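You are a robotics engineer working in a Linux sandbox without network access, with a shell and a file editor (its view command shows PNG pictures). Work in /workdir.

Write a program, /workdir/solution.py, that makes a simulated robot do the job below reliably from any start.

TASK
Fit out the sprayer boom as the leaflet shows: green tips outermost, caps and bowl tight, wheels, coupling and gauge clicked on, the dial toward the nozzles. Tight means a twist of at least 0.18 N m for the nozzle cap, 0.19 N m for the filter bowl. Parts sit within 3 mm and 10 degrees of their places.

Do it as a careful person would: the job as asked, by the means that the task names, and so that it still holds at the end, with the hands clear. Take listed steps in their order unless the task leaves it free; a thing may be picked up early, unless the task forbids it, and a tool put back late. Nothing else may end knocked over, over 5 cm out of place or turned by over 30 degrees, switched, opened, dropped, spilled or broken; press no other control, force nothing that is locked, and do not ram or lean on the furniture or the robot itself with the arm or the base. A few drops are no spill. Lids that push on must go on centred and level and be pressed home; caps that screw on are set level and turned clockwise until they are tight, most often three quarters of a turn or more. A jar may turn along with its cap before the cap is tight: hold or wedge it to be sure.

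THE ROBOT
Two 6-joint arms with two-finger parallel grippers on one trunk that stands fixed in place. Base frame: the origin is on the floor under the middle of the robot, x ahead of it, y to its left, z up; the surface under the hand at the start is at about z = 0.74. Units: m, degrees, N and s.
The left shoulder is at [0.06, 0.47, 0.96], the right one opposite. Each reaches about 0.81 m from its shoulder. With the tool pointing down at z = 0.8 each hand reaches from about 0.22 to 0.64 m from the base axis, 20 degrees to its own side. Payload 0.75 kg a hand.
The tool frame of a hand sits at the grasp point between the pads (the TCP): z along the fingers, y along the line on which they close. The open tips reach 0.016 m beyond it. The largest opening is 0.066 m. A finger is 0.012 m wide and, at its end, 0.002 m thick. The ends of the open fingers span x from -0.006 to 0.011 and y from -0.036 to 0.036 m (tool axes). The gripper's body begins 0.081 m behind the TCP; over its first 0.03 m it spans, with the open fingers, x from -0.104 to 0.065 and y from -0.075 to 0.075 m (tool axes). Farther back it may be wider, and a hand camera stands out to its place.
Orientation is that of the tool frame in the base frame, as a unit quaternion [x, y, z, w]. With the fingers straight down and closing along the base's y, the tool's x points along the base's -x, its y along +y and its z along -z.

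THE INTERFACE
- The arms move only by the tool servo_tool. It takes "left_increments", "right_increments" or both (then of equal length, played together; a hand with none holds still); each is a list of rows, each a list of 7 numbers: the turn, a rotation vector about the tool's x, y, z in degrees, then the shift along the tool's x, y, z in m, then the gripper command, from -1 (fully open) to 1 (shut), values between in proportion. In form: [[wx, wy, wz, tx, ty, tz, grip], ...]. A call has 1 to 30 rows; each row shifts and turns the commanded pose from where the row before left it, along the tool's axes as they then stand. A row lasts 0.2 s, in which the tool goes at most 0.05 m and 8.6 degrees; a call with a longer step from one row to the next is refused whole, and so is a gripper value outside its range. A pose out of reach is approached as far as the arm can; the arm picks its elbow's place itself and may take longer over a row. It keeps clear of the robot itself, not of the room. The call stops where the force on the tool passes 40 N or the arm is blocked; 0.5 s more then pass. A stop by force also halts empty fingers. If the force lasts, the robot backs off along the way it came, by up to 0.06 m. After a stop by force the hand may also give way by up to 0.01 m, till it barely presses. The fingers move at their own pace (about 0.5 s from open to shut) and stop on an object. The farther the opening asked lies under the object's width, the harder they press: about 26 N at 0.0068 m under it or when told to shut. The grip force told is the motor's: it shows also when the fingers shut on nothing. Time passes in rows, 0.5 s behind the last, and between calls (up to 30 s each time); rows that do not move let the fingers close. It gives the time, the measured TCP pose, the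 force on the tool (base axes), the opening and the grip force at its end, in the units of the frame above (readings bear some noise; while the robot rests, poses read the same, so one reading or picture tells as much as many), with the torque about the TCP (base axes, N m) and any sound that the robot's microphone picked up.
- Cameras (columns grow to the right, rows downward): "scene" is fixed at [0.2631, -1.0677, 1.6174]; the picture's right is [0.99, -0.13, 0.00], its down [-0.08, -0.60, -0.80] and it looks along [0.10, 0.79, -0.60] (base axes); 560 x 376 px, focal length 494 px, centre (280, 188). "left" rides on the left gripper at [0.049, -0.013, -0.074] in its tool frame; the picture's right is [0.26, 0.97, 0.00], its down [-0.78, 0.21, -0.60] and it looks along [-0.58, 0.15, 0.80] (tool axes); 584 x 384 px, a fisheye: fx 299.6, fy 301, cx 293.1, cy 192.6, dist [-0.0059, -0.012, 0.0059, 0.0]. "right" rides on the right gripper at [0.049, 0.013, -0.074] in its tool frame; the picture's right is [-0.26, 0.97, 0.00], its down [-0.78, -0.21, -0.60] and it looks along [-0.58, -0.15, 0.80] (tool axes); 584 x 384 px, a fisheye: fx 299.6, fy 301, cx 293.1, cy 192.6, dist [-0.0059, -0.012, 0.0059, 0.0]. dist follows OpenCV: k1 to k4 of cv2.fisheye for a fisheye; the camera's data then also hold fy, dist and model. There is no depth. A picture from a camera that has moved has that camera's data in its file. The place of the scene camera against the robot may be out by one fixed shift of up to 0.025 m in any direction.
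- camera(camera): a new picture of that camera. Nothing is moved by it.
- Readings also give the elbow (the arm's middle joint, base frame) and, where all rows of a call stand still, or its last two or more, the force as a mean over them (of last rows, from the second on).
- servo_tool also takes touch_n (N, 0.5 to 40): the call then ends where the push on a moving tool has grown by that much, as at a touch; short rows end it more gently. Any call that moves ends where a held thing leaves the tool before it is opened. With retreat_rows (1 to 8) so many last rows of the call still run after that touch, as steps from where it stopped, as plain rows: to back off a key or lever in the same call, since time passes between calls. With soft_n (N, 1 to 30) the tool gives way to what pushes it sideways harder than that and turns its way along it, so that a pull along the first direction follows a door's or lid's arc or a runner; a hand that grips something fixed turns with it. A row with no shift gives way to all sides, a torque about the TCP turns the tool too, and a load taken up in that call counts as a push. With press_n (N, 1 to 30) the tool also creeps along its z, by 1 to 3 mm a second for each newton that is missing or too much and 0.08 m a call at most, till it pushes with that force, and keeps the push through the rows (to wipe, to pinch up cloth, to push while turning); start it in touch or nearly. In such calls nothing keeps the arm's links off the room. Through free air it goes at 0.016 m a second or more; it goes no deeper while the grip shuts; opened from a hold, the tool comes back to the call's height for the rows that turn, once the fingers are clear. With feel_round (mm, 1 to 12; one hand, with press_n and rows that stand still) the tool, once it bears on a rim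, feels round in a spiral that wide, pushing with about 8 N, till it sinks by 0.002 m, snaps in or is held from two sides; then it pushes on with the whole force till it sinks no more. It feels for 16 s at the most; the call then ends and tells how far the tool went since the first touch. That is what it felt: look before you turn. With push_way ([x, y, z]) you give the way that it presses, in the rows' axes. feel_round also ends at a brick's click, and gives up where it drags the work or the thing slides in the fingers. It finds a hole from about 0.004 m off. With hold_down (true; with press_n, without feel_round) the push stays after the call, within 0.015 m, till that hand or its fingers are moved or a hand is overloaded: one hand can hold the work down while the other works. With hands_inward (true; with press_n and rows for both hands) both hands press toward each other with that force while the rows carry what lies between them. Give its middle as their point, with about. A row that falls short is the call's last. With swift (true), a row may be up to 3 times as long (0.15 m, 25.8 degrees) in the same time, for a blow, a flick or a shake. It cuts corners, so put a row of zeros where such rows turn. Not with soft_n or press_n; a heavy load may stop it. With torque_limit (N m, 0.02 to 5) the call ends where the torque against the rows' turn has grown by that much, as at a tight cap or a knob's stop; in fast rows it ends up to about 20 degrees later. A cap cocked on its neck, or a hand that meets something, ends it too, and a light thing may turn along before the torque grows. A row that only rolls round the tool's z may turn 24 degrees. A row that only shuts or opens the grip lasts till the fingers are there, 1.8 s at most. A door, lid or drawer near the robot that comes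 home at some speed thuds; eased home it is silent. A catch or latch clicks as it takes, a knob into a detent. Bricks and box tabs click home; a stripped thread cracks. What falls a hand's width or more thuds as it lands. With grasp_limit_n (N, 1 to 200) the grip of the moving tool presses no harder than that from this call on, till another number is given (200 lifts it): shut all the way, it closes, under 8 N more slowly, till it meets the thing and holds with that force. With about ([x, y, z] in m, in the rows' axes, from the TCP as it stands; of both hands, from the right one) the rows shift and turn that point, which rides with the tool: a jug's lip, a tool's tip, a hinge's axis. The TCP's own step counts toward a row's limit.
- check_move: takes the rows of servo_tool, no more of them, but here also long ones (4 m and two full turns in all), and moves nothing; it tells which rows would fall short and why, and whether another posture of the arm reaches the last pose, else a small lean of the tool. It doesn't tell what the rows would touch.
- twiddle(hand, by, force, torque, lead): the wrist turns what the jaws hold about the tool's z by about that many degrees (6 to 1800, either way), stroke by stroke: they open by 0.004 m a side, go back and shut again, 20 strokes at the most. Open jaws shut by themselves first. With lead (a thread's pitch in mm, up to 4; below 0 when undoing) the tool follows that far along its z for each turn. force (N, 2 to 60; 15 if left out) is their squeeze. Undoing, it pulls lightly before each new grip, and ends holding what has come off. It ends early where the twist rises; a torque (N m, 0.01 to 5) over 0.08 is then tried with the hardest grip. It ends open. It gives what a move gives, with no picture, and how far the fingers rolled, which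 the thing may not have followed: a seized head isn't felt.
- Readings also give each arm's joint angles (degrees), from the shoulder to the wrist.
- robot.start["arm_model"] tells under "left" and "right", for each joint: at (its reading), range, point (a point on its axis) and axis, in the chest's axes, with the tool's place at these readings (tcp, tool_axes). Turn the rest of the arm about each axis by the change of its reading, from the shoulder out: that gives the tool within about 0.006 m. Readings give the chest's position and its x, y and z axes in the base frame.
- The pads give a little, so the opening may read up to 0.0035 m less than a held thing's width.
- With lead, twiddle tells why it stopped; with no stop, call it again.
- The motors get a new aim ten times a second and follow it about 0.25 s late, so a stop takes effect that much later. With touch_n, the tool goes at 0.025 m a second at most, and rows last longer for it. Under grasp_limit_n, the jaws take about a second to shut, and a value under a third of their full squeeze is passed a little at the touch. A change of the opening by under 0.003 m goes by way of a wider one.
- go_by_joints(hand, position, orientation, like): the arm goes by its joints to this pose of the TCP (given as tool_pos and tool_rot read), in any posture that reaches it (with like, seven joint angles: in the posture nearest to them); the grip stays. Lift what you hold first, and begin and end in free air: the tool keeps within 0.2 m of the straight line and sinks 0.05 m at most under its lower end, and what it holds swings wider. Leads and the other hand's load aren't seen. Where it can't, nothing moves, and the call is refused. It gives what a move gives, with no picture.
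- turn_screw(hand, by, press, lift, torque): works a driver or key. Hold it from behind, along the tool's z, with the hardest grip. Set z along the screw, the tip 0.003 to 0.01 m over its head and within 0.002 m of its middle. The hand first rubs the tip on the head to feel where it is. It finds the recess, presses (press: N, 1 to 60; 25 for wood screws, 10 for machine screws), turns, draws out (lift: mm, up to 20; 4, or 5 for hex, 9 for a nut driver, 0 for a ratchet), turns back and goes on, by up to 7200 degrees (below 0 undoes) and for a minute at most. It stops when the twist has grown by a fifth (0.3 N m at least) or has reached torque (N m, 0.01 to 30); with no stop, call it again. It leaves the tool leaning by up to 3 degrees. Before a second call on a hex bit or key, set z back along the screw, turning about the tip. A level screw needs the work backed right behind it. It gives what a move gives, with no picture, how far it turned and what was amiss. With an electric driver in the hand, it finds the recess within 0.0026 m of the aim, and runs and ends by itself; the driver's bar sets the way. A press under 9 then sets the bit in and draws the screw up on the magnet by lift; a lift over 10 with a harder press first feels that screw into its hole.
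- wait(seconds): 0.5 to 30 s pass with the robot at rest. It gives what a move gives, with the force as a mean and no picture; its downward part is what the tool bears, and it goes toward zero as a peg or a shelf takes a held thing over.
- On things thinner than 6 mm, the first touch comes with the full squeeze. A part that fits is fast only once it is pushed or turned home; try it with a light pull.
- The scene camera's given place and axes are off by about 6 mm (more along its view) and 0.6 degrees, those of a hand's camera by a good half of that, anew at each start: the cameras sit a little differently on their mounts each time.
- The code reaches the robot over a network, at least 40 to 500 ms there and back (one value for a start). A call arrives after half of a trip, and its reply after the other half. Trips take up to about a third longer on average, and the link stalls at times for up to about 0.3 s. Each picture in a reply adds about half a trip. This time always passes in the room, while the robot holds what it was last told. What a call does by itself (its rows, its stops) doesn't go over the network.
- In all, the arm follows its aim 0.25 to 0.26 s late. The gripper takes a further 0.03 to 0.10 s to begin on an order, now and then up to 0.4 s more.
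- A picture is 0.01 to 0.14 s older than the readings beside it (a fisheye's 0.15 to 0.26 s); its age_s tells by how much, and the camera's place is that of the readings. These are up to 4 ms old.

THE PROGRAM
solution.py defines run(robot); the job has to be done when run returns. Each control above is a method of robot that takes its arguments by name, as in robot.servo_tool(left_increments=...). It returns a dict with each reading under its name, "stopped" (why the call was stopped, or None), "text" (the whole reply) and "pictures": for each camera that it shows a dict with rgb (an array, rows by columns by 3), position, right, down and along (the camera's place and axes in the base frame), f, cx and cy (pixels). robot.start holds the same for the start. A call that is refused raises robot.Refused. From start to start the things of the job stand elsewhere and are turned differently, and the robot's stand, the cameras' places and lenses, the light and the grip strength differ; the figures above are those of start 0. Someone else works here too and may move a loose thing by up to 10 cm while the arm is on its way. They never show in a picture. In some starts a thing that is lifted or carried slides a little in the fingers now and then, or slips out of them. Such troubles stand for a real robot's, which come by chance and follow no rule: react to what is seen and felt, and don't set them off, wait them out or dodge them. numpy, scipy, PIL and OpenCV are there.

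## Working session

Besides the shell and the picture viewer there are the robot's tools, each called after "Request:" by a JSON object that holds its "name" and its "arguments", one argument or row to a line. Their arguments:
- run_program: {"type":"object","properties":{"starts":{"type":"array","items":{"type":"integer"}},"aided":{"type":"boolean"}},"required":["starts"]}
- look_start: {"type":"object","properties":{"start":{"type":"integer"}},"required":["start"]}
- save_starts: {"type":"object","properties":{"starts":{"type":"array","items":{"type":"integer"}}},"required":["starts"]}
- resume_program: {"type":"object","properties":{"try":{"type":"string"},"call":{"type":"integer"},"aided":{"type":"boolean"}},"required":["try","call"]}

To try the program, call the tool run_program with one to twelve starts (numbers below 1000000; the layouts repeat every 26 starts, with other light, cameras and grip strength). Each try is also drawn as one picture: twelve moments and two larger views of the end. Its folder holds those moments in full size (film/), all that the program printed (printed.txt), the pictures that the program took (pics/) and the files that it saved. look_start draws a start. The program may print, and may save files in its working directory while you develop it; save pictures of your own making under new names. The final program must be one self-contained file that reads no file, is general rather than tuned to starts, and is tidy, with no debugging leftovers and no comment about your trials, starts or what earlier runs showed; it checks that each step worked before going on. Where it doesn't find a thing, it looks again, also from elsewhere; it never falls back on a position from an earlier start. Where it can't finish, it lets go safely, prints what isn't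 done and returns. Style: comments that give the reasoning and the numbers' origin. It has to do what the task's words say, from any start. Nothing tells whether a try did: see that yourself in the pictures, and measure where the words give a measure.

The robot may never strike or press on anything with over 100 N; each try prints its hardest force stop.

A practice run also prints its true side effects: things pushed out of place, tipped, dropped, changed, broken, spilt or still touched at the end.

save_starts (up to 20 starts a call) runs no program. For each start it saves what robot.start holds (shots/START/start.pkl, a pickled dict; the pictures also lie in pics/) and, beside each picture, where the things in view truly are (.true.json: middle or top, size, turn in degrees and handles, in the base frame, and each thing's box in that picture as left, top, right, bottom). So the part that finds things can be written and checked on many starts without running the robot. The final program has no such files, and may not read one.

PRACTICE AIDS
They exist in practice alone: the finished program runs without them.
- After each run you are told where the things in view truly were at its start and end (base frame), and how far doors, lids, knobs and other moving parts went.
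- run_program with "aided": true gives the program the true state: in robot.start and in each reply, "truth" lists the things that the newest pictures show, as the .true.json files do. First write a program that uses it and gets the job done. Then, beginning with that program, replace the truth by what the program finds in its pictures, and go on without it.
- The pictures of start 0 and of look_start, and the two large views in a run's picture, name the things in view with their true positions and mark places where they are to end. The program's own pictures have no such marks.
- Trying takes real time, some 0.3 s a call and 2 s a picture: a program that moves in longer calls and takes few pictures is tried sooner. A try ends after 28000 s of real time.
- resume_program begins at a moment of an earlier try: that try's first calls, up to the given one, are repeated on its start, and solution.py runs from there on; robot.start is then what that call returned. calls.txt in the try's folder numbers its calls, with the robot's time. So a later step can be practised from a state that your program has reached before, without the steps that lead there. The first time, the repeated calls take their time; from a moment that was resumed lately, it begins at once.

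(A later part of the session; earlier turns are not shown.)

```bash
cd /workdir && cat src/30_vision.py src/40_arm.py
```

```text
# ---------------------------------------------------------------- seeing

def tone(rgb):
    """Log brightness and two log colour ratios.

    Differences of these do not change with exposure or colour cast. The
    ratios weigh more, since shade and gloss change mostly the brightness.
    """
    mix = np.array([[1 / 3, 1.0, 0.5], [1 / 3, -1.0, 0.5], [1 / 3, 0.0, -1.0]], np.float32)
    return np.log(np.asarray(rgb, np.float32) + 12) @ mix


def sample(image, pixels):
    flat = np.asarray(pixels, np.float32).reshape(-1, 2)
    padded = np.pad(flat, ((0, 1024 - len(flat) % 1024), (0, 0))).reshape(-1, 1024, 2)
    values = cv2.remap(image, padded, None, cv2.INTER_LINEAR, borderMode=cv2.BORDER_REPLICATE)
    return values.reshape(-1, *image.shape[2:])[:len(flat)].reshape(pixels.shape[:-1] + image.shape[2:])


class View:
    """A hand camera's fisheye picture and the pose from which it was taken."""

    def __init__(self, picture, pose, angles=None):
        self.rgb = cv2.GaussianBlur(np.asarray(picture["rgb"], np.float32), (0, 0), 0.6)
        self.focal = np.array([picture["f"], picture["fy"]])
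        self.middle = np.array([picture["cx"], picture["cy"]]) - PIXEL_CENTRE
        self.bend = [*picture["dist"][::-1], 1.0]
        self.pose, self.angles = pose, angles

    @property
    def eye(self):
        return self.pose[:3, 3]

    def moved(self, pose):
        other = copy.copy(self)
        other.pose = pose
        return other

    def project(self, points):
        p = (points - self.eye) @ self.pose[:3, :3]
        off = np.hypot(p[..., 0], p[..., 1]) + 1e-12
        angle = np.arctan2(off, p[..., 2])
        scale = angle * np.polyval(self.bend, angle ** 2) / off
        return p[..., :2] * scale[..., None] * self.focal + self.middle

    def rays(self, pixels):
        p = (pixels - self.middle) / self.focal
        angle = bent = norm(p)
        for _ in range(3):
            angle = bent / np.polyval(self.bend, angle ** 2)
        rays = np.concatenate([unit(p) * np.sin(angle)[..., None], np.cos(angle)[..., None]], -1)
        return rays @ self.pose[:3, :3].T

    def on_level(self, pixels, z):
        """Where the pixels' rays come down to a height."""
        rays = self.rays(pixels)
        return self.eye + rays * (z - self.eye[2]) / np.minimum(rays[..., 2:], -1e-3)

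    def shows(self, pixels, margin=3):
        """Inside the frame, and inside the lens's image circle of 318 px."""
        size = np.array(self.rgb.shape[1::-1])
        inside = ((pixels > margin) & (pixels < size - 1 - margin)).all(-1)
        return inside & (norm(pixels - self.middle) < 318 - margin)

    def expect(self, pixels, scene):
        """Depth and colour that the scene, a list of (shape, pose), gives these pixels."""
        rays = self.rays(pixels)
        depth, colour = np.full(len(rays), np.inf), np.tile(np.array(TABLE, float), (len(rays), 1))
        for shape, pose in scene:
            to_centre = apply(pose, shape.centre) - self.eye
            near = np.flatnonzero(norm(np.cross(rays, to_centre)) < shape.radius)
            if len(near):
                d, c = shape.cast(apply(inv(pose), self.eye), rays[near] @ pose[:3, :3])
                nearer = d < depth[near]
                depth[near[nearer]], colour[near[nearer]] = d[nearer], c[nearer]
        return depth, colour

    def render(self, scene, step=4):
        """Coarse pictures of the scene's depth and colour."""
        rows, columns = (np.arange(step / 2 - 0.5, n, step) for n in self.rgb.shape[:2])
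        return [cv2.resize(np.float32(values).reshape(len(rows), len(columns), -1), self.rgb.shape[1::-1],
                           interpolation=cv2.INTER_NEAREST) for values in self.expect(grid(rows, columns)[:, ::-1], scene)]


class Edges:
    """A shape's visible edges in one view, each with the steps of colour found across it."""

    CHOICES = 3

    def __init__(self, view, shape, pose, others, reach):
        points, tangents = shape.edges(apply(inv(pose), view.eye))
        world = apply(pose, points)
        pixels = view.project(world)
        run = view.project(apply(pose, points + 1e-4 * tangents)) - pixels
        normals = unit(run[:, ::-1] * [1, -1])
        scene = [(shape, pose), *others]
        keep = np.flatnonzero(view.shows(pixels))
        keep = keep[view.expect(pixels[keep], scene)[0] > norm(world[keep] - view.eye) - 0.5 * MM]
        before, after = (view.expect(pixels[keep] + s * normals[keep], scene)[1] for s in (-0.4, 0.4))
        step = tone(after) - tone(before)
        clear = norm(step) > 0.25
        keep, step, paint = keep[clear], step[clear], unit(after - before)[clear]
        self.view, self.index, self.points, self.normals = view, keep, points[keep], normals[keep]

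        offsets = np.arange(-reach - 2, reach + 3)
        lines = pixels[keep, None] + offsets[:, None] * self.normals[:, None]
        aside = unit(run[keep])[:, None]
        colours = sum(sample(view.rgb, lines + s * aside) for s in (-1, 0, 1)) / 3
        slope = np.einsum("nkc,nc->nk", colours[:, 2:] - colours[:, :-2], paint)
        low, peak, high = slope[:, :-2], slope[:, 1:-1], slope[:, 2:]
        seen = tone(colours[:, 4:]) - tone(colours[:, :-4])
        along = np.maximum(np.einsum("nkc,nc->nk", seen, unit(step)), 0)
        # A step counts by how much of the expected one it has, and how well its hue agrees.
        score = np.clip(1.8 * along / norm(step)[:, None] - 0.25, 0, 1) * (along / (norm(seen) + 1e-6)) ** 3
        score *= (peak > low) & (peak >= high) & (peak > 4) & view.shows(lines[:, 2:-2], 2)
        place = offsets[2:-2] + 0.5 * (high - low) / np.maximum(2 * peak - low - high, 1e-6)
        best = np.argsort(-score * (1 - 0.3 * abs(offsets[2:-2]) / reach), 1)[:, :self.CHOICES]
        self.score = np.take_along_axis(score, best, 1)
        self.found = (np.clip(np.take_along_axis(place, best, 1), -99, 99)
                      + (pixels[keep] * self.normals).sum(1)[:, None])

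    def across(self, world):
        return (self.view.project(world) * self.normals).sum(-1)

    def match(self, pose, centre, blur):
        """Each edge's miss in pixels, its weight, and its change with a turn and shift of the pose."""
        world = apply(pose, self.points)
        here = self.across(world)
        gradient = ((self.across(world + 1e-5 * np.eye(3)[:, None]) - here) / 1e-5).T
        miss = self.found - here[:, None]
        weight = self.score * np.exp(-0.5 * (miss / blur) ** 2)
        total = weight.sum(1) + 1e-12
        return (weight * miss).sum(1) / total, total / (total + 0.15), np.c_[np.cross(world - centre, gradient), gradient]


class Fit:
    """The pose at which a shape's edges lie best on those of some views.

    belief is the information on the starting pose: a turn about the shape's
    centre, then a shift, in the room's axes. share is the part of the edges
    in sight that were found, count their number.
    """

    EDGE_NOISE = 1.5    # px; more than the scatter, since neighbours err alike

    def __init__(self, views, shape, pose, belief, reaches=(8, 3)):
        start, self.pose = pose, pose
        for reach in reaches:
            edges = [Edges(view, shape, self.pose, others, reach) for view, others in views]
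            for blur in np.geomspace(0.6 * reach, max(0.8, 0.15 * reach), 7):
                centre = apply(self.pose, shape.centre)
                miss, weight, slope = map(np.concatenate, zip(*(e.match(self.pose, centre, blur) for e in edges)))
                weighted = slope.T * weight / max(blur, self.EDGE_NOISE) ** 2
                moved = np.r_[rotvec(self.pose @ inv(start)), centre - apply(start, shape.centre)]
                self.information = weighted @ slope
                change = np.linalg.solve(self.information + belief, weighted @ miss - belief @ moved)
                self.pose = shift(change[3:]) @ turn_about(centre, rot(change[:3])) @ self.pose
        self.count = weight.sum()
        self.share = self.count / (len(weight) + 5)
        self.edges = edges


# ---------------------------------------------------------------- an arm

class Trouble(Exception):
    """A step did not work out."""


DOWNWARD = np.diag([-1.0, 1.0, -1.0])


def facing(heading, lean=0.0):
    """A hand whose camera looks along a heading, its fingers leaning that way."""
    return rot(UP * heading) @ rot(-EY * lean) @ DOWNWARD


def camera_pose(picture):
    axes = np.array([picture["right"], picture["down"], picture["along"]]).T
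    return frame(Rotation.from_matrix(axes).as_matrix(), picture["position"])


def straight(start, end, step, turn=6 * DEG):
    """Evenly spaced poses from one to another."""
    way, about_axis = (end - start)[:3, 3], rotvec(end @ inv(start))
    count = int(max(norm(way) / step, norm(about_axis) / turn)) + 1
    return [frame(rot(about_axis * i / count) @ start[:3, :3], start[:3, 3] + way * i / count) for i in range(1, count + 1)]


class Arm:
    """One arm: its chain, the errors of its readings, and moves of its hand.

    The angles are: turn of the base, lean of the upper arm from upright, bend
    of the elbow from straight, then the wrist's roll, pitch and roll.
    """

    def __init__(self, robot, side):
        self.robot, self.side, self.reply = robot, side, robot.start
        model = robot.start["arm_model"][side]
        chest = frame(np.array(robot.start["chest axes"]).T, robot.start["chest position"])
        self.shoulder, elbow, wrist, tcp = apply(chest, [*np.array(model["point"])[[1, 3, 5]], model["tcp"]])
        self.upper, self.fore, self.last = norm(elbow - self.shoulder), norm(wrist - elbow), norm(tcp - wrist)
        upper = elbow - self.shoulder
        lean = np.arctan2(upper @ unit(level(wrist - self.shoulder)), upper[2])
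        self.lean_limit = lean + (model["range"][1][1] - model["at"][1]) * DEG
        self.tool = self.aim = self._tool_in(robot.start)
        self.given_mounts = [inv(self.tool) @ camera_pose(robot.start["pictures"][side])]
        self.mount = inv(HAND_IN_TOOL) @ self.given_mounts[0]
        self.error = np.zeros(13)       # zeros of the joints, turn and shift of the hand, height of the base
        self.touch_up = np.eye(4)       # what the newest sight of the boom adds to that, near where it was had
        self.wanted = self.angles       # the angles at which the joints would rest, if nothing were in the way
        self.trend = np.zeros(6)        # the way that each joint last went, -1 to 1
        self.opening = FULL_OPENING

    # --- the chain

    def _tool_in(self, reply):
        return frame(Rotation.from_quat(reply[self.side + "_tool_rot"]).as_matrix(), reply[self.side + "_tool_pos"])

    def _chain(self, q):
        upper = yaw_matrix(q[0]) @ pitch_matrix(q[1])
        fore = upper @ pitch_matrix(q[2])
        tool = fore @ yaw_matrix(q[3]) @ pitch_matrix(q[4]) @ yaw_matrix(q[5])
        return frame(tool, self.shoulder + self.upper * upper[:, 2] + self.fore * fore[:, 2] + self.last * tool[:, 2])

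    def _angles(self, tool):
        x, y, z = tool[:3, 3] - self.last * tool[:3, 2] - self.shoulder
        cos = (x * x + y * y + z * z - self.upper ** 2 - self.fore ** 2) / (2 * self.upper * self.fore)
        base, bend = np.arctan2(y, x), np.arccos(min(1.0, max(-1.0, cos)))
        lean = np.arctan2(np.hypot(x, y), z) - np.arctan2(self.fore * np.sin(bend), self.upper + self.fore * np.cos(bend))
        w = (yaw_matrix(base) @ pitch_matrix(lean + bend)).T @ tool[:3, :3]
        return np.array([base, lean, bend, np.arctan2(w[1, 2], w[0, 2]),
                         np.arccos(min(1.0, max(-1.0, w[2, 2]))), np.arctan2(w[2, 1], -w[2, 0])])

    def hand_for(self, q, error):
        """Where the hand truly is when the joints read q."""
        return shift(UP * error[12]) @ self._chain(q + error[:6]) @ HAND_IN_TOOL @ frame(rot(error[6:9]), error[9:12])

    def angles_for(self, hand):
        """What the joints read when the hand truly is at this pose."""
        tool = hand @ inv(HAND_IN_TOOL @ frame(rot(self.error[6:9]), self.error[9:12]))
        return self._angles(shift(-UP * self.error[12]) @ inv(self.touch_up) @ tool) - self.error[:6]

    def strain(self, hand):
        """How awkward a pose is for the arm: 0 at ease, about 1 near a joint's limit, infinite beyond.

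        A nearly straight elbow or wrist counts as a limit, as the arm is unsteady there.
        """
        q = self.angles_for(hand) / DEG
        left = np.array([(self.lean_limit / DEG - 2 - q[1]) / 6, (q[2] - 18) / 30, (135 - q[2]) / 15, (115 - abs(q[3])) / 80,
                         (q[4] - 10) / 20, (120 - q[4]) / 15, (168 - abs(q[5])) / 60])
        if left.min() < 0 or hand[0, 3] - self.last * hand[0, 2] < 0.18:    # or the wrist is at the chest
            return np.inf
        return np.square(1 - np.minimum(left, 1)).sum()

    def heading_to(self, point):
        return np.arctan2(point[1] - self.shoulder[1], point[0] - self.shoulder[0])

    # --- readings

    @property
    def angles(self):
        return self._angles(self.tool)

    @property
    def hand(self):
        return self.touch_up @ self.hand_for(self.angles, self.error)

    @property
    def goal(self):
        """Where the hand was last sent."""
        return self.touch_up @ self.hand_for(self.wanted, self.error)

    @property
    def width(self):
        return self.reply[self.side + "_width"]

    def fingers(self, view):
        """The fingers, as something that hides part of a view."""
        pieces = finger_pair(FINGER_WEDGE, self.width) + finger_pair(FINGER_ROOT, self.width)
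        return Shape(pieces, 20 * MM), view.pose @ inv(self.mount)

    def placed(self, view):
        """An earlier view, placed by what is now known of the arm's errors."""
        return view.moved(self.hand_for(view.angles, self.error) @ self.mount)

    def look(self):
        picture = self.robot.camera(camera=self.side)["pictures"][self.side]
        given = camera_pose(picture)
        self.given_mounts.append(inv(self.tool) @ given)
        mount = np.median(self.given_mounts, axis=0)
        self.tool = given @ inv(frame(rot(rotvec(mount)), mount[:3, 3]))
        return View(picture, self.hand @ self.mount, self.angles)

    def find_mount(self, views):
        """Places the camera on the hand, by where the open fingers show in its pictures."""
        roots = [(Shape(finger_pair(FINGER_ROOT, FULL_OPENING), 20 * MM), np.eye(4))]
        wedges = Shape(finger_pair(FINGER_WEDGE, FULL_OPENING), 1.5 * MM)
        fit = Fit([(view.moved(self.mount), roots) for view in views], wedges, np.eye(4),
                  spread(*[1e-6] * 3, *[6 * MM] * 3), (30, 10, 3))
        if fit.share < 0.4:
            raise Trouble(f"the {self.side} camera does not show the fingers")
        self.mount = inv(fit.pose) @ self.mount

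    # --- moves

    def _send(self, rows, **options):
        """Plays rows; tells whether all of them ran."""
        grip = 1 - 2 * self.opening / FULL_OPENING
        for first in range(0, len(rows), 30):
            batch = [[*map(float, row), float(grip)] for row in rows[first:first + 30]]
            self.reply = self.robot.servo_tool(**{self.side + "_increments": batch}, **options)
            self.tool = self._tool_in(self.reply)
            for row in batch:
                self.aim = self.aim @ frame(rot(np.multiply(row[:3], DEG)), row[3:6])
            if self.reply["stopped"]:
                self.aim, self.wanted, self.trend = self.tool, self.angles, np.zeros(6)
                return False
        return True

    def _aim_for(self, q):
        """Friction makes each joint trail its aim, so it is aimed ahead by that much.

        The angles are from moves there and back; the shoulder's grows with the reach. Without
        this the joints would start one after the other, and a lift would begin with a 7 mm swerve.
        """
        reach = norm(level(self._chain(q)[:3, 3] - self.shoulder))
        return self._chain(q + self.trend * np.array([0.27, 1.5 * reach, 0.4, 0.22, 0.13, 0.27]) * DEG)

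    def follow(self, hands, rest=0, free=True, **options):
        """Takes the hand through these poses, one a row, then rests for some rows.

        After a move in free air, the next one counts from where the hand has really got to.
        """
        rows, aim = [], self.aim
        for hand in hands:
            q = self.angles_for(hand)
            q[1], q[2] = min(q[1], self.lean_limit - 1.2 * DEG), max(q[2], 12 * DEG)
            self.trend = np.clip(self.trend + (q - self.wanted) / (0.03 * DEG), -1, 1)
            self.wanted, end = q, self._aim_for(q)
            turn, way = rotvec(inv(aim) @ end), end[:3, 3] - aim[:3, 3]
            count = int(max(norm(turn) / (8.4 * DEG), norm(way) / 0.049)) + 1   # a row's limits
            rows += [[*turn / count / DEG, *(aim[:3, :3] @ rot(turn * i / count)).T @ way / count]
                     for i in range(count)]
            aim = end
        done = self._send(rows + [np.zeros(6)] * rest, **options)
        if done and free:
            self.wanted, self.aim = self.angles, self._aim_for(self.angles)
        return done

    def go(self, hand, step=10 * MM, **options):
        return self.follow(straight(self.goal, hand, step), **options)

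    def settle(self, hand, point, within=0.3 * MM):
        """Brings a point that rides with the hand over the place that it has at this pose.

        The last millimetres come from the wrist alone, whose joints stick least; 1 mm tilts the hand by 0.3 degrees.
        """
        for _ in range(5):
            now = self.hand
            miss, wrist = apply(hand, point) - apply(now, point), apply(now @ inv(HAND_IN_TOOL), -self.last * UP)
            lever = apply(now, point) - wrist
            note('      settle', miss / MM, rotvec(hand @ inv(now)) / DEG)  #D
            if norm(level(miss)) < within and abs(miss[2]) < 3 * MM:
                break
            if norm(miss) > 3.5 * MM or angle_between(now[:3, 2], hand[:3, 2]) > 1.2 * DEG or unit(lever)[2] > -0.6:
                self.go(hand)
            else:
                turn = swing(lever, lever + level(miss) - UP * (level(miss) @ lever) / lever[2])
                self.follow([turn_about(wrist, turn) @ now])

    def set_opening(self, opening, rest=0, **options):
        self.opening = min(opening, FULL_OPENING)
        return self._send([np.zeros(6)] * (1 + rest), **options)
```

```bash
cd /workdir && cat src/50_boom.py src/60_bench.py
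```

```text
# ---------------------------------------------------------------- the boom, and the arms' errors

def upright(x, y, yaw=0.0, z=TABLE_Z):
    return frame(yaw_matrix(yaw), (x, y, z))


def likeliest(shape, view, others, xs, ys, yaws):
    """Of a grid of poses on the bench, the one where a large thing's pattern correlates best with the view."""
    eye, low, high = np.array([-0.1, 0, 2.0]), shape.points.min(0) - 18 * MM, shape.points.max(0) + 18 * MM
    rays = unit(grid(np.linspace(low[0], high[0], 17), np.linspace(low[1], high[1], 31), [0]) - eye)
    depth, colour = shape.cast(eye, rays)
    bench = np.isinf(depth)
    depth[bench], colour[bench] = -eye[2] / rays[bench, 2], TABLE
    points, pattern = eye + depth[:, None] * rays, tone(colour) - tone(colour).mean(0)
    image, free = cv2.GaussianBlur(tone(view.rgb), (0, 0), 2.5), np.float32(np.isinf(view.render(others)[0]))
    best = (-1, None)
    for yaw in yaws:
        places = grid(xs, ys, [TABLE_Z])
        pixels = view.project(points @ yaw_matrix(yaw).T + places[:, None])
        weight = (sample(free, pixels) * view.shows(pixels))[..., None]
        seen = sample(image, pixels)
        seen = (seen - (seen * weight).sum(1, keepdims=True) / (weight.sum(1, keepdims=True) + 1)) * weight
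        score = (seen * pattern).sum((1, 2)) / np.sqrt((seen ** 2).sum((1, 2)) * (pattern ** 2).sum() + 1e-6)
        if score.max() > best[0]:
            best = (score.max(), frame(yaw_matrix(yaw), places[score.argmax()]))
    return best[1]


class Boom:
    """The boom's pose. Being rigid and rich in edges, it also serves as the arms' calibration target."""

    LOCKED = 0.4        # share of edges found; a right fit has over 0.5, a wrong one under 0.3
    # How far the readings may be out: the task gives some mm and 2 to 6 degrees.
    ERRORS = np.r_[np.array([1, 1, 1.5, 3, 3, 3, 1.5, 1.5, 1.5]) * DEG, np.array([3, 3, 3, 3]) * MM]
    PLAY = np.r_[np.array([0.25, 0.25, 0.6]) * DEG, [0.6 * MM] * 3]     # what no fixed error explains

    def __init__(self, arms):
        self.arms, self.pose, self.sightings = arms, None, []

    def fit(self, view, others, pose, reaches):
        fit = Fit([(view, others)], BOOM, pose, spread(*[3 * DEG] * 3, *[12 * MM] * 3), reaches)
        return fit if fit.share > self.LOCKED and fit.count > 100 else None

    def sight(self, arm, view):
        """Looks for the boom in a view, and if it is there, learns from it."""
        view = arm.placed(view)
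        fingers = arm.fingers(view)
        if self.pose is None:       # anywhere that both arms might reach
            ranges = np.arange(0.36, 0.6, 0.01), np.arange(-0.4, 0.4, 0.01), np.arange(-20, 21, 5) * DEG
        else:
            steps = np.arange(-2, 3) * 0.6 if any(s[0] is arm for s in self.sightings) else np.arange(-6, 7)
            ranges = self.pose[0, 3] + steps * 0.01, self.pose[1, 3] + steps * 0.01, rotvec(self.pose)[2] + steps * 2 * DEG
        fit = self.fit(view, [fingers], likeliest(BOOM, view, [fingers], *ranges), (14, 10, 6, 3))
        if fit is None:
            return False
        hand = fingers[1]
        to_hand = np.kron(np.eye(2), hand[:3, :3].T)
        to_hand[3:, :3] = hand[:3, :3].T @ np.cross(np.eye(3), hand[:3, 3] - apply(fit.pose, BOOM.centre)).T
        doubt = to_hand @ np.linalg.inv(fit.information) @ to_hand.T + np.diag(self.PLAY ** 2)
        self.sightings.append((arm, view.angles, inv(hand) @ fit.pose, np.linalg.inv(np.linalg.cholesky(doubt))))
        if self.pose is None:
            self.pose = fit.pose
        self._solve()
        return True

    def touch_up(self, arm, view, held, fitted):
        """Corrects where the hand is taken to be by a sight of the boom; gives the view so placed."""
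        fit = self.fit(view, [arm.fingers(view), *held, *fitted], self.pose, (8, 4, 3))
        if fit is None:
            raise Trouble("the boom is not where it should show")
        note('    boom', round(fit.share, 2), round(fit.count), (self.pose @ inv(fit.pose) @ arm.hand - arm.hand)[:3, 3] / MM, rotvec(self.pose @ inv(fit.pose)) / DEG)  #D
        arm.touch_up = self.pose @ inv(fit.pose) @ arm.touch_up
        return view.moved(arm.hand @ arm.mount)

    def _solve(self):
        """The boom's pose, flat on the bench, and the arms' errors that best explain all sightings."""
        def unpack(x):
            return upright(x[0] / 100, x[1] / 100, x[2] * DEG), dict(zip(self.arms, x[3:].reshape(2, -1) * self.ERRORS))

        def misses(x):
            pose, errors = unpack(x)
            rests = [(seen @ inv(pose) @ arm.hand_for(q, errors[arm]), weight) for arm, q, seen, weight in self.sightings]
            return np.concatenate([x[3:]] + [weight @ np.r_[rotvec(rest), rest[:3, 3]] for rest, weight in rests])

        start = np.r_[self.pose[:2, 3] * 100, rotvec(self.pose)[2] / DEG,
                      np.concatenate([arm.error / self.ERRORS for arm in self.arms])]
        self.pose, errors = unpack(least_squares(misses, start, loss="soft_l1", f_scale=2, max_nfev=8).x)
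        for arm in self.arms:
            arm.error = errors[arm]


# ---------------------------------------------------------------- finding the loose things

def looks(rgb):
    """Colours as points whose distance tells how unlike they look; 1 and more is wholly unlike.

    A strong colour keeps its hue through shade and gloss, a grey has only its brightness.
    """
    rgb = np.minimum(rgb, 255)
    chroma = tone(rgb)[..., 1:]
    strength = norm(chroma)[..., None]
    bright = 1.3 * (rgb.mean(-1, keepdims=True) / TABLE[0] - 1)
    return np.concatenate([bright / (1 + 4 * strength ** 2), chroma / np.hypot(strength, 0.7)], -1)


def unlike(a, b):
    return np.minimum(norm(a - b), 1)


class Glance:
    """A view, set against what it should show: the bare bench and a scene of known things."""

    DISC = np.array([p for p in grid(*[np.linspace(-1, 1, 21)] * 2) if norm(p) < 1])

    def __init__(self, view, scene):
        self.view, self.scene = view, scene
        self.depth, self.colour = view.render(scene)
        self.looks = looks(view.rgb)
        self.strange = unlike(self.looks, looks(self.colour))
        self.covered = np.zeros(self.depth.shape, np.uint8)

    def cover(self, shape, pose):
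        """Marks what a known thing explains."""
        if self.view.shows(self.view.project(apply(pose, shape.centre)), -150):
            cv2.fillConvexPoly(self.covered, cv2.convexHull(np.int32(self.view.project(apply(pose, shape.points)))), 1)

    def blobs(self, hue):
        """The middle of each unexplained patch of a hue, or of dark; the largest first."""
        tint, saturation, value = cv2.split(cv2.cvtColor(self.view.rgb, cv2.COLOR_RGB2HSV))
        if hue is None:
            mask, explained = (value < 0.58 * TABLE[0]) & (saturation < 0.4), np.isfinite(self.depth)
        else:
            mask = ((tint - hue[0]) % 360 < hue[1] - hue[0]) & (saturation > 0.22) & (value > 40)
            explained = abs(self.colour[..., 0] - self.colour[..., 2]) > 20
        explained = cv2.dilate(self.covered | explained, np.ones((11, 11)))
        mask = cv2.morphologyEx(np.uint8(mask & (explained == 0)), cv2.MORPH_OPEN, np.ones((3, 3)))
        _, _, stats, middles = cv2.connectedComponentsWithStats(mask)
        areas = stats[:, cv2.CC_STAT_AREA]
        return [middles[i] for i in np.argsort(-areas) if i > 0 and areas[i] > 20]

    def match(self, shape, pose, wander=0):
        """How well a thing would explain the picture, if shifted over the bench by up to some steps.

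        Gives the area explained, that as a share of what it could explain, the share of it in sight, and the pose.
        """
        view, centre = self.view, apply(pose, shape.centre)
        middle, size = view.project(centre), 1.1 * view.focal[0] * shape.radius / norm(centre - view.eye)
        pixels = middle + size * self.DISC
        depth, colour = view.expect(pixels, [(shape, pose)])
        inside = np.isfinite(depth)
        steps = 0.12 * size * grid(*[np.arange(-wander, wander + 1)] * 2)
        pixels, own = pixels[inside] + steps[:, None], looks(colour[inside])
        in_sight = (sample(np.minimum(self.depth, 9), pixels) > depth[inside]) & view.shows(pixels)
        gain = ((sample(self.strange, pixels) - unlike(sample(self.looks, pixels), own)) * in_sight).sum(1)
        best = gain.argmax()
        moved = shift(view.on_level(middle + steps[best], centre[2]) - centre) @ pose
        return (gain[best] * (0.11 * shape.radius) ** 2, gain[best] / (unlike(own, 0) @ in_sight[best] + 1),
                in_sight[best].sum() / max(1, inside.sum()), moved)


class Thing:
    """A loose thing, where it was last seen."""

    def __init__(self, kind, pose):
        self.kind, self.pose = kind, pose
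        self.eyes, self.credit, self.merit, self.doubt = [], 0, 0, np.inf

    @property
    def centre(self):
        return apply(self.pose, self.kind.shape.centre)

    @property
    def solid(self):
        return self.kind.shape, self.pose

    @property
    def sure(self):
        """Seen at the same place from two directions, as no chance likeness would be."""
        ways = unit(np.array(self.eyes) - self.centre)
        return self.credit > 1 and (ways @ ways.T).min() < np.cos(10 * DEG)

    def contains(self, point):
        point, corners = apply(inv(self.pose), point), self.kind.shape.points
        return (point > corners.min(0) - 2 * MM).all() and (point < corners.max(0) + 2 * MM).all()

    def seen(self, view, fit):
        self.eyes.append(view.eye)
        self.credit, self.merit = min(self.credit + 1, 4), max(self.merit, fit.merit)
        doubt = norm(view.eye - self.centre) / (fit.in_sight * fit.share) ** 2
        if doubt < self.doubt:
            self.pose, self.doubt = fit.pose, doubt


class Bench:
    """What lies about on the bench."""

    KINDS = RACK, BLOCK, STRAINER, GREEN_TIP, RED_TIP, CAP, SCREEN, BOWL, WHEEL, GAUGE, COUPLING
    XS, YS = (-0.23, 0.32), (-0.6, 0.6)     # its top round the boom, as far back as a hand gets
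    SIGHT = 0.55                            # beyond this a tip is under 11 px across

    def __init__(self, boom):
        self.boom, self.things, self.fitted = boom, [], []
        self.leaflet, self.leaflet_edges = [], 0

    def holds(self, points, margin=0.0):
        x, y, _ = apply(inv(self.boom.pose), points).T
        return (x > self.XS[0] + margin) & (x < self.XS[1] - margin) & (y > self.YS[0] + margin) & (y < self.YS[1] - margin)

    def ground(self, point):
        """The height of what a thing at this point stands on."""
        for thing in self.things:
            if not thing.kind.grips and thing.contains([*point[:2], TABLE_Z]):
                return TABLE_Z + thing.kind.height
        on_plate = (abs(apply(inv(self.boom.pose), point)[:2]) < np.multiply(PLATE_HALF, MM)).all()
        return TABLE_Z + 10 * MM * on_plate

    def fixtures(self):
        return [(BOOM, self.boom.pose), *self.leaflet, *(thing.solid for thing in self.fitted)]

    def loose(self, but=None):
        return [thing.solid for thing in self.things if thing is not but]

    def find_leaflet(self, view, fingers):
        others, (x, y) = [fingers, *self.fixtures()], self.boom.pose[:2, 3]
        pose = likeliest(LEAFLET, view, others, x + np.arange(0.12, 0.33, 0.01), y + np.arange(-0.3, 0.3, 0.015),
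                         np.arange(-20, 21, 5) * DEG)
        fit = Fit([(view, others)], LEAFLET, pose, spread(0.5 * DEG, 0.5 * DEG, 4 * DEG, 12 * MM, 12 * MM, 2 * MM), (12, 6, 3))
        if fit.share > 0.5 and fit.count > max(35, self.leaflet_edges):
            self.leaflet, self.leaflet_edges = [(LEAFLET, fit.pose)], fit.count

    def balance(self, view, fingers):
        """Scales the view's colours so that the bench is TABLE."""
        pixels = grid(np.arange(6, 584, 12.0), np.arange(6, 384, 12.0))
        pixels = pixels[view.shows(pixels) & self.holds(view.on_level(pixels, TABLE_Z))]
        bare = np.isinf(view.expect(pixels, [fingers, *self.fixtures(), *self.loose()])[0])
        if bare.sum() > 10:
            view.rgb = view.rgb * np.float32(TABLE / np.median(sample(view.rgb, pixels[bare]), 0))

    def glance(self, view, fingers):
        self.balance(view, fingers)
        return Glance(view, [fingers, *self.fixtures()])

    def weigh(self, kind, pose, glance, but=None):
        """Fits a resting thing to a glance; the fit also tells how well the picture bears it out."""
        tilt = 0.5 * DEG if abs(pose[2, 2]) > 0.99 else 5 * DEG
        belief = spread(tilt, tilt, 20 * DEG, 10 * MM, 10 * MM, 1 * MM)
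        fit = Fit([(glance.view, glance.scene + self.loose(but))], kind.shape, pose, belief, (5, 3))
        fit.area, fit.likeness, fit.in_sight, _ = glance.match(kind.shape, fit.pose)
        # Things that are there give about 0.6 of their edges and 0.5 of their colours.
        fit.good = fit.share > 0.35 and fit.share + fit.likeness > 0.75 and fit.in_sight > 0.4
        fit.kind, fit.merit = kind, fit.area * fit.share
        return fit

    def identify(self, glance, pixel, kinds, lying, but=None):
        """Fits of the kinds, standing or also lying, that could explain the picture round a pixel; the best first."""
        guesses = []
        for kind in kinds:
            ground = self.ground(glance.view.on_level(pixel, TABLE_Z + 20 * MM)) if kind.grips else TABLE_Z
            for rest in kind.rests if lying else kind.rests[:1]:
                place = glance.view.on_level(pixel, ground + apply(rest, kind.shape.centre)[2])
                matches = [glance.match(kind.shape, upright(*place[:2], yaw, ground) @ rest, 4)
                           for yaw in kind.yaws(rest, 22 * DEG)]
                guesses += [(area, kind, pose) for area, likeness, _, pose
                            in sorted(matches, key=lambda match: -match[0])[:2] if likeness > 0.15]
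        guesses.sort(key=lambda guess: -guess[0])
        fits = [self.weigh(kind, pose, glance, but) for area, kind, pose in guesses[:6] if area > 0.6 * guesses[0][0]]
        return sorted((fit for fit in fits if fit.good), key=lambda fit: -fit.merit)

    def notice(self, glance, lost=()):
        """Confirms or doubts the known things that a glance should show, and adds new ones.

        If some kinds are lost, it looks only for those, and also for ones that have fallen over.
        """
        view = glance.view
        for thing in self.things:
            if norm(thing.centre - view.eye) < self.SIGHT and view.shows(view.project(thing.centre)):
                _, likeness, in_sight, pose = glance.match(*thing.solid, 3)
                fit = self.weigh(thing.kind, pose, glance, thing) if likeness > 0.15 else None
                if fit and fit.good:
                    thing.seen(view, fit)
                elif likeness < 0.15 and glance.match(*thing.solid)[2] > 0.8:
                    thing.credit -= 1
            if thing.kind.grips or not lost:
                glance.cover(*thing.solid)
        self.things = [thing for thing in self.things if thing.credit > 0]
        kinds = lost or self.KINDS
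        for hue in dict.fromkeys(kind.hue for kind in kinds):
            for pixel in glance.blobs(hue):
                place = view.on_level(pixel, TABLE_Z + 30 * MM)
                column, row = pixel.round().astype(int)
                if (self.holds(place) and not glance.covered[row, column]
                        and norm(place - view.eye) < min(self.SIGHT, glance.depth[row, column] + 15 * MM)):
                    for fit in self.identify(glance, pixel, [k for k in kinds if k.hue == hue], bool(lost))[:1]:
                        self._add(fit, glance)

    def _add(self, fit, glance):
        """Two things cannot share a place: the one that explains more of a picture stays."""
        new = Thing(fit.kind, fit.pose)
        new.seen(glance.view, fit)
        rivals = [old for old in self.things if old.contains(new.centre) or new.contains(old.centre)]
        if self.holds(new.centre) and all(old.merit < new.merit for old in rivals):
            self.things = [old for old in self.things if old not in rivals] + [new]
            glance.cover(*new.solid)
```

```bash
cd /workdir && cat src/70_plan.py src/75_crew.py
```

```text
# ---------------------------------------------------------------- keeping clear

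def skin(corners, spacing):
    """Points all over the convex hull of some corners, given in mm."""
    corners, points = np.array(list(corners), float), []
    for a, b, c in corners[ConvexHull(corners).simplices]:
        shares = grid(*[np.linspace(0, 1, int(2 * norm(side) / spacing) + 2) for side in (b - a, c - a)])
        points.append(a + shares[shares.sum(1) < 1.001] @ [b - a, c - a])
    points = np.concatenate([corners, *points])
    return points[np.union1d(np.unique((points / spacing).round(), axis=0, return_index=True)[1], range(len(corners)))] * MM


# The hand as seen from the side: a finger with its knuckle; the rail, the camera, the bracket and the wrist.
FINGER_SKIN = skin(FINGER_WEDGE + [(x, y, z) for y in (5, 30) for x, z in ((-27, -68), (25, -68), (-20, -95), (15, -95))], 5)
BODY_SKIN = np.concatenate([skin(itertools.product(*sides), 14) for sides in (
    ((-25, 18), (-77, 77), (-92, -125)), ((18, 66), (-25, 25), (-84, -112)),
    ((-113, -25), (-26, 26), (-118, -168)), ((-40, 35), (-35, 35), (-105, -250)))])


def hand_skin(opening):
    finger = FINGER_SKIN + EY * opening / 2
    return np.concatenate([finger, finger * [1, -1, 1], BODY_SKIN])


class Relief:
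    """The heights of all that is on the bench. A hand that is above them can also go straight up."""

    CELL, CORNER, SIZE = 1.5 * MM, np.array([0.1, -0.9]), np.array([600, 1200])
    MARGINS = 0, 1, 2, 3, 4, 6, 8       # in cells
    patches = {}

    def __init__(self, solids):
        heights = np.full(self.SIZE, TABLE_Z, np.float32)
        for shape, pose in solids:
            key = shape, pose.tobytes()
            if key not in self.patches:
                self.patches[key] = self._patch(shape, pose)
            cells, tops = self.patches[key]
            heights[cells] = np.maximum(heights[cells], tops)
        # Heights are known better than places, so a margin counts only a third upward.
        self.maps = np.stack([cv2.dilate(heights, cv2.getStructuringElement(cv2.MORPH_ELLIPSE, (2 * n + 1,) * 2))
                              + np.float32(n * self.CELL / 3) for n in self.MARGINS], -1)

    def _cells(self, points):
        return np.clip(np.round((points[..., :2] - self.CORNER) / self.CELL).astype(int), 0, self.SIZE - 1)

    def _patch(self, shape, pose):
        outline = self._cells(apply(pose, shape.points))
        cells = grid(*(np.arange(low, high + 1) for low, high in zip(outline.min(0), outline.max(0))))
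        eye = apply(pose, shape.centre) + 30 * UP
        rays = unit(np.c_[self.CORNER + cells * self.CELL, np.full(len(cells), TABLE_Z)] - eye)
        return tuple(cells.T), eye[2] + shape.cast(apply(inv(pose), eye), rays @ pose[:3, :3])[0] * rays[:, 2]

    def clearance(self, points):
        """The widest margin that these points all keep; below 0 if they touch something."""
        kept = (points[:, 2:] > self.maps[tuple(self._cells(points).T)]).all(0).sum()
        return (-1, *self.MARGINS)[kept] * self.CELL

    def rise(self, points):
        """How far the points have to go up to keep the widest margin."""
        return (self.maps[(*self._cells(points).T, -1)] - points[:, 2]).max()


# ---------------------------------------------------------------- planning a part's way

class Grasp:
    """A pinch across a part's axis: spin turns it about that axis, pitch about the line between the pads."""

    DEPTH = 4.5 * MM        # of the pinch, behind the fingers' ends
    SPARE = 8 * MM          # of opening, on the way in and out

    def __init__(self, kind, spin, width, pitch):
        self.width, self.pitch, self.opening = width, pitch, width + self.SPARE
        self.pose = frame(facing(spin, pitch), UP * kind.pinch) @ shift(UP * self.DEPTH)


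def pose_cost(arm, relief, hand, points):
    """What speaks against working at a pose: strain there and on the way up, a tight squeeze, a strong lean."""
    cost = arm.strain(hand)
    if cost < np.inf:
        cost = max(cost, arm.strain(raised(hand, 40 * MM)))
    if cost == np.inf:
        return cost
    clearance = relief.clearance(apply(hand, points))
    if clearance <= 0:
        return np.inf if clearance < 0 else 20.0
    # Lamps mirror in what the camera sees from straight above, and wash its colours out.
    glare = max(0.0, 1 - angle_between(hand[:3, :3] @ arm.mount[:3, 3], UP) / (27 * DEG))
    return cost + (4 * MM / clearance) ** 2 + (angle_between(hand[:3, 2], -UP) / (38 * DEG)) ** 3 + 0.7 * glare


class Choices:
    """The cost of each grasp, by grip and pitch, on a part at a pose."""

    PITCHES = np.r_[np.arange(-48, 49, 6), np.arange(55, 160, 7), -np.arange(55, 160, 7), 180] * DEG

    def __init__(self, arm, relief, kind, pose, grips=None):
        self.arm, self.kind, self.pose, self.grips = arm, kind, pose, grips or kind.grips
        self.costs = np.full((len(self.grips), len(self.PITCHES)), np.inf)
        for i, (spin, width) in enumerate(self.grips):
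            points = hand_skin(width + Grasp.SPARE)
            downward = np.cos(self.PITCHES) * pose[2, 2] - np.sin(self.PITCHES) * (pose[2, :3] @ yaw_matrix(spin)[:, 0])
            if abs(pose[2, :3] @ yaw_matrix(spin)[:, 1]) < 0.25:    # both fingers at about one height
                for j in np.flatnonzero(downward > np.cos(80 * DEG)):
                    self.costs[i, j] = pose_cost(arm, relief, pose @ self.grasp(i, j).pose, points)

    def grasp(self, i, j):
        return Grasp(self.kind, *self.grips[i], self.PITCHES[j])


class Move:
    """The best way for an arm to take a part from one pose to another with one grasp.

    If the part may end turned anyhow about its axis, the two ends need only share their pitch.
    """

    def __init__(self, picks, places, any_spin):
        ends = np.broadcast_to(places.costs.min(0), picks.costs.shape) if any_spin else places.costs
        i, j = np.unravel_index((picks.costs + ends).argmin(), ends.shape)
        self.arm, self.grasp, self.cost = picks.arm, picks.grasp(i, j), picks.costs[i, j] + ends[i, j]
        hand = places.pose @ places.grasp(places.costs[:, j].argmin() if any_spin else i, j).pose
        self.end = hand @ inv(self.grasp.pose)


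class Planner:
    """Plans a part's next move: to its seat if one grasp will do, else to a free spot from which one will."""

    RELAY = 1.2     # the cost of setting a part down on the way

    def __init__(self, arms, bench, thing, seat):
        self.arms, self.bench, self.thing, self.kind = arms, bench, thing, thing.kind
        self.relief, self.any_spin = Relief(bench.fixtures() + bench.loose(thing)), seat.any_spin
        self.all_round = [(spin * DEG, self.kind.grips[0][1]) for spin in range(0, 360, 12)]
        home = seat.pose(bench.boom.pose)
        self.picks = [Choices(arm, self.relief, self.kind, thing.pose) for arm in arms]
        self.places = [Choices(arm, self.relief, self.kind, home, self.any_spin and self.all_round) for arm in arms]
        self.direct = self.to_seat(self.picks)

    def to_seat(self, picks):
        return min((Move(a, b, self.any_spin) for a, b in zip(picks, self.places)), key=lambda move: move.cost)

    def spots(self, cost, count):
        """Some places apart from each other, with 35 mm of bare bench all round."""
        places = apply(self.bench.boom.pose, grid(np.arange(-0.18, 0.15, 0.015), np.arange(-0.54, 0.55, 0.015), [0]))
        around = grid(*[np.array([-22, 0, 22]) * MM] * 2, [6 * MM])
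        chosen = []
        for place in sorted(places, key=cost):
            if len(chosen) < count and all(norm(place - c) > 0.07 for c in chosen) and self.relief.rise(place + around) < 0:
                chosen.append(place)
        return chosen

    def relays(self, spots, rest):
        """Total cost and first move of the ways by these spots, the part resting there as given."""
        standing = rest[2, 2] > 0.99
        for spot, yaw in itertools.product(spots, self.kind.yaws(rest, 45 * DEG)):
            pose = upright(*spot[:2], yaw) @ rest
            there = [Choices(arm, self.relief, self.kind, pose) for arm in self.arms]
            move = min((Move(a, b, not self.kind.period) for a, b in zip(self.picks, there)), key=lambda move: move.cost)
            # Where no grasp leads on to the seat, it still helps to stand the part up or lay it in the open.
            yield move.cost + self.RELAY + min(self.to_seat(there).cost, 30 if standing else 60), move

    def best(self):
        """The next move, and whether it ends at the seat."""
        ways = [(self.direct.cost, self.direct)]
        if self.direct.cost > self.RELAY + 1:
            shared = self.spots(lambda p: max(norm(p - arm.shoulder) for arm in self.arms), 3)
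            near = self.spots(lambda p: norm(p - self.thing.centre) + min(abs(norm(p - arm.shoulder) - 0.5) for arm in self.arms), 1)
            ways += self.relays(shared + near, self.kind.rests[0])
            if min(cost for cost, _ in ways) > 8 and self.thing.pose[2, 2] < 0.9:
                lying = min(self.kind.rests, key=lambda rest: abs(rest[2, 2]))
                ways += self.relays(shared[:2] + near, lying)
        cost, move = min(ways, key=lambda way: way[0])
        if cost == np.inf:
            raise Trouble(f"no hand gets at the {self.kind.name}")
        return move, move is self.direct


# ---------------------------------------------------------------- the leaflet's steps

class Seat:
    """A part's place on the boom, in mm: the heights of its foot as it meets its mate, and when it is home."""

    def __init__(self, kind, x, y, mouth, home, joint):
        self.kind, self.joint, self.any_spin = kind, joint, kind is not GAUGE
        self.place, self.depth = np.array([x, y, home]) * MM, (mouth - home) * MM
        self.name = f"{kind.name} at {y} mm along the boom"

    def pose(self, boom):
        return boom @ shift(self.place)


LOOSE, SCREWED, CLICKED = "loose", "screwed", "clicked"
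SEATS = ([Seat(STRAINER, NOZZLE_X, y, 73.4, 47.1, LOOSE) for y in NOZZLE_YS]
         + [Seat(GREEN_TIP if abs(y) > 100 else RED_TIP, NOZZLE_X, y, 75.7, 70.7, LOOSE) for y in NOZZLE_YS]
         + [Seat(CAP, NOZZLE_X, y, 78.3, 61.5, SCREWED) for y in NOZZLE_YS]
         + [Seat(SCREEN, FEED_X, FILTER_Y, 60.4, 50, LOOSE), Seat(BOWL, FEED_X, FILTER_Y, 102, 47.2, SCREWED)]
         + [Seat(WHEEL, VALVE_X, y, 69.7, 57, CLICKED) for y in VALVE_YS]
         + [Seat(GAUGE, FEED_X, SOCKET_Y, 67.2, 50, CLICKED), Seat(COUPLING, FEED_X, PLUG_Y, 71.9, 51, CLICKED)])


# ---------------------------------------------------------------- moving about and looking round

class Crew:
    """Both arms at the bench. One works at a time, while the other waits at its side."""

    CRUISE = TABLE_Z + 90 * MM      # above the tallest loose thing, wherever it may have been put
    LOOKOUT = TABLE_Z + 215 * MM

    def __init__(self, robot):
        self.arms = [Arm(robot, "left"), Arm(robot, "right")]
        self.boom = Boom(self.arms)
        self.bench = Bench(self.boom)
        self.away = list(self.arms)     # the arms that are not parked
        self.outlooks = []

    def travel(self, arm, goal, load=np.zeros((0, 3)), rest=2):
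        """Straight up, across by the joints and straight down. load: points of what the hand holds."""
        for other in [other for other in self.away if other is not arm]:
            self.park(other)
        self.away = [arm]
        self._fly(arm, goal, load, rest)

    def park(self, arm):
        self._fly(arm, frame(facing(0), (0.28, 1.2 * arm.shoulder[1], 1.0)), np.zeros((0, 3)), 0)
        self.away = [other for other in self.away if other is not arm]

    def _fly(self, arm, goal, load, rest):
        start = arm.goal
        first, last = arm.angles_for(start), arm.angles_for(goal)
        count = int(max(norm((goal - start)[:3, 3]) / 0.03, abs(last - first).max() / (6 * DEG))) + 1
        shares = (1 - np.cos(np.linspace(0, np.pi, count + 1))) / 2
        path = [arm.touch_up @ arm.hand_for(first + share * (last - first), arm.error) for share in shares]
        if self.boom.pose is not None:
            relief, points = Relief(self.bench.fixtures() + self.bench.loose()), np.r_[hand_skin(arm.opening), load]
            far = norm(level((goal - start)[:3, 3])) > 0.05
            needs = [hand[2, 3] + max(relief.rise(here) + 14 * MM, far * self.CRUISE - here[:, 2].min())
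                     for hand in path for here in [apply(hand, points)]]
            if any(need > hand[2, 3] for need, hand in zip(needs, path)):
                path = [raised(hand, max(0, max(needs) - hand[2, 3])) for hand in path]
                path = straight(start, path[0], 20 * MM) + path + straight(path[-1], goal, 20 * MM)
        if not arm.follow(path, rest):
            raise Trouble(f"the {arm.side} arm was stopped on its way")

    def outlook(self, arm, place, heading, lean=0.0):
        """A hand pose at this place, leaning outward as far as its reach asks; None if it is too far."""
        outward = unit(np.cross(place - arm.shoulder, UP))
        for extra in np.arange(0, 30, 4) * DEG:
            hand = frame(rot(outward * extra) @ facing(heading, lean), place)
            if arm.strain(hand) < 0.6:
                return hand
        return None

    def calibrate(self):
        """Each arm looks at the boom in varied postures, which shows the errors of its readings."""
        views = []
        for arm in self.arms:
            side, mine, found = np.sign(arm.shoulder[1]), [], 0
            # x, y toward the arm's own side, height over the bench, heading toward that side, lean
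            for x, y, z, heading, lean in ((0.27, 0.1, 0.26, 0, 0), (0.36, 0.0, 0.2, -50, 20), (0.42, 0.2, 0.19, -70, 0),
                                           (0.5, 0.15, 0.18, -120, 0), (0.46, 0.1, 0.26, 0, 0), (0.42, 0.05, 0.17, -20, 20),
                                           (0.33, 0.1, 0.19, 20, 0), (0.4, 0.12, 0.15, -45, 10), (0.3, 0.25, 0.26, -20, 0),
                                           (0.3, -0.05, 0.24, -20, 10), (0.45, 0.3, 0.24, -90, 0)):
                hand = self.outlook(arm, np.array([x, side * y, TABLE_Z + z]), side * heading * DEG, lean * DEG)
                if hand is not None and found < 8:
                    self.travel(arm, hand)
                    mine.append(arm.look())
                    if len(mine) == 3:
                        arm.find_mount(mine)
                    for view in mine[-1:] if len(mine) > 3 else mine * (len(mine) == 3):
                        found += self.boom.sight(arm, view)
            if found < 4:
                raise Trouble(f"the {arm.side} camera does not find the boom")
            views += [(arm, view) for view in mine]
            note('cal', arm.side, found, len(mine), arm.error[:9] / DEG, arm.error[9:] / MM, arm.mount[:3, 3] / MM)  #D
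        views = [(view, arm.fingers(view)) for arm, view in views for view in [arm.placed(view)]]
        for view, fingers in views:
            if self.bench.leaflet_edges < 60 and view.shows(view.project(apply(self.boom.pose, 0.22 * EX))):
                self.bench.find_leaflet(view, fingers)
        return [self.bench.glance(view, fingers) for view, fingers in views]

    def chances(self, view, depth):
        """For each spot of the bench, the chance that a view reveals a thing there."""
        pixels, way = view.project(self.spots), self.spots - view.eye
        seen = view.shows(pixels, 15) & (sample(cv2.erode(np.minimum(depth, 9), np.ones((9, 9))), pixels) > norm(way))
        return (seen * np.interp(norm(way), (0.35, Bench.SIGHT), (0.6, 0))
                * np.interp(np.arccos(-unit(way)[:, 2]) / DEG, (12, 25, 50, 65), (0.2, 1, 1, 0.4)))    # glare, or hidden

    def plan_outlooks(self, sample_view):
        for arm in self.arms:
            for x, y, heading in grid((0.27, 0.37, 0.47, 0.56), np.arange(-0.6, 0.61, 0.12), np.arange(-135, 136, 45) * DEG):
                hand = self.outlook(arm, np.array([x, y, self.LOOKOUT]), heading)
                if hand is not None:
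                    view = sample_view.moved(hand @ arm.mount)
                    depth = view.render([arm.fingers(view), *self.bench.fixtures()], 8)[0]
                    self.outlooks.append((arm, hand, self.chances(view, depth)))

    def search(self, unseen, done, lost=(), looks_left=14):
        """Looks from wherever most of the likely spots come into sight, until done() holds."""
        fresh = np.ones(len(self.outlooks))
        for _ in range(looks_left):
            if done():
                break
            effort = [0.6 + norm((hand - arm.goal)[:3, 3]) + 0.4 * (arm not in self.away) for arm, hand, _ in self.outlooks]
            best = np.argmax(fresh * [chances @ unseen for _, _, chances in self.outlooks] / effort)
            (arm, hand, chances), fresh[best] = self.outlooks[best], 0
            arm.opening = FULL_OPENING
            self.travel(arm, hand)
            self.bench.notice(self.glance(arm), lost)
            unseen *= 1 - chances
            note('  search', arm.side, hand[:2, 3], unseen.mean().round(2), [sum(t.sure and t.kind is k for t in self.bench.things) for k in Bench.KINDS])  #D
        return done()

    def glance(self, arm):
        view = arm.look()
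        return self.bench.glance(view, arm.fingers(view))

    def stock(self, kind):
        return [thing for thing in self.bench.things if thing.kind is kind and thing.sure]

    def survey(self):
        """Finds the boom, the parts and what else stands about."""
        glances = self.calibrate()
        self.spots = apply(self.boom.pose, grid(np.arange(-0.21, 0.27, 0.015), np.arange(-0.57, 0.58, 0.015), [22 * MM]))
        self.plan_outlooks(glances[0].view)
        unseen = np.ones(len(self.spots))
        for glance in glances:
            self.bench.notice(glance)
            unseen *= 1 - self.chances(glance.view, glance.depth)
        kinds = [seat.kind for seat in SEATS]
        self.search(unseen, lambda: all(len(self.stock(kind)) >= kinds.count(kind) for kind in kinds))
```

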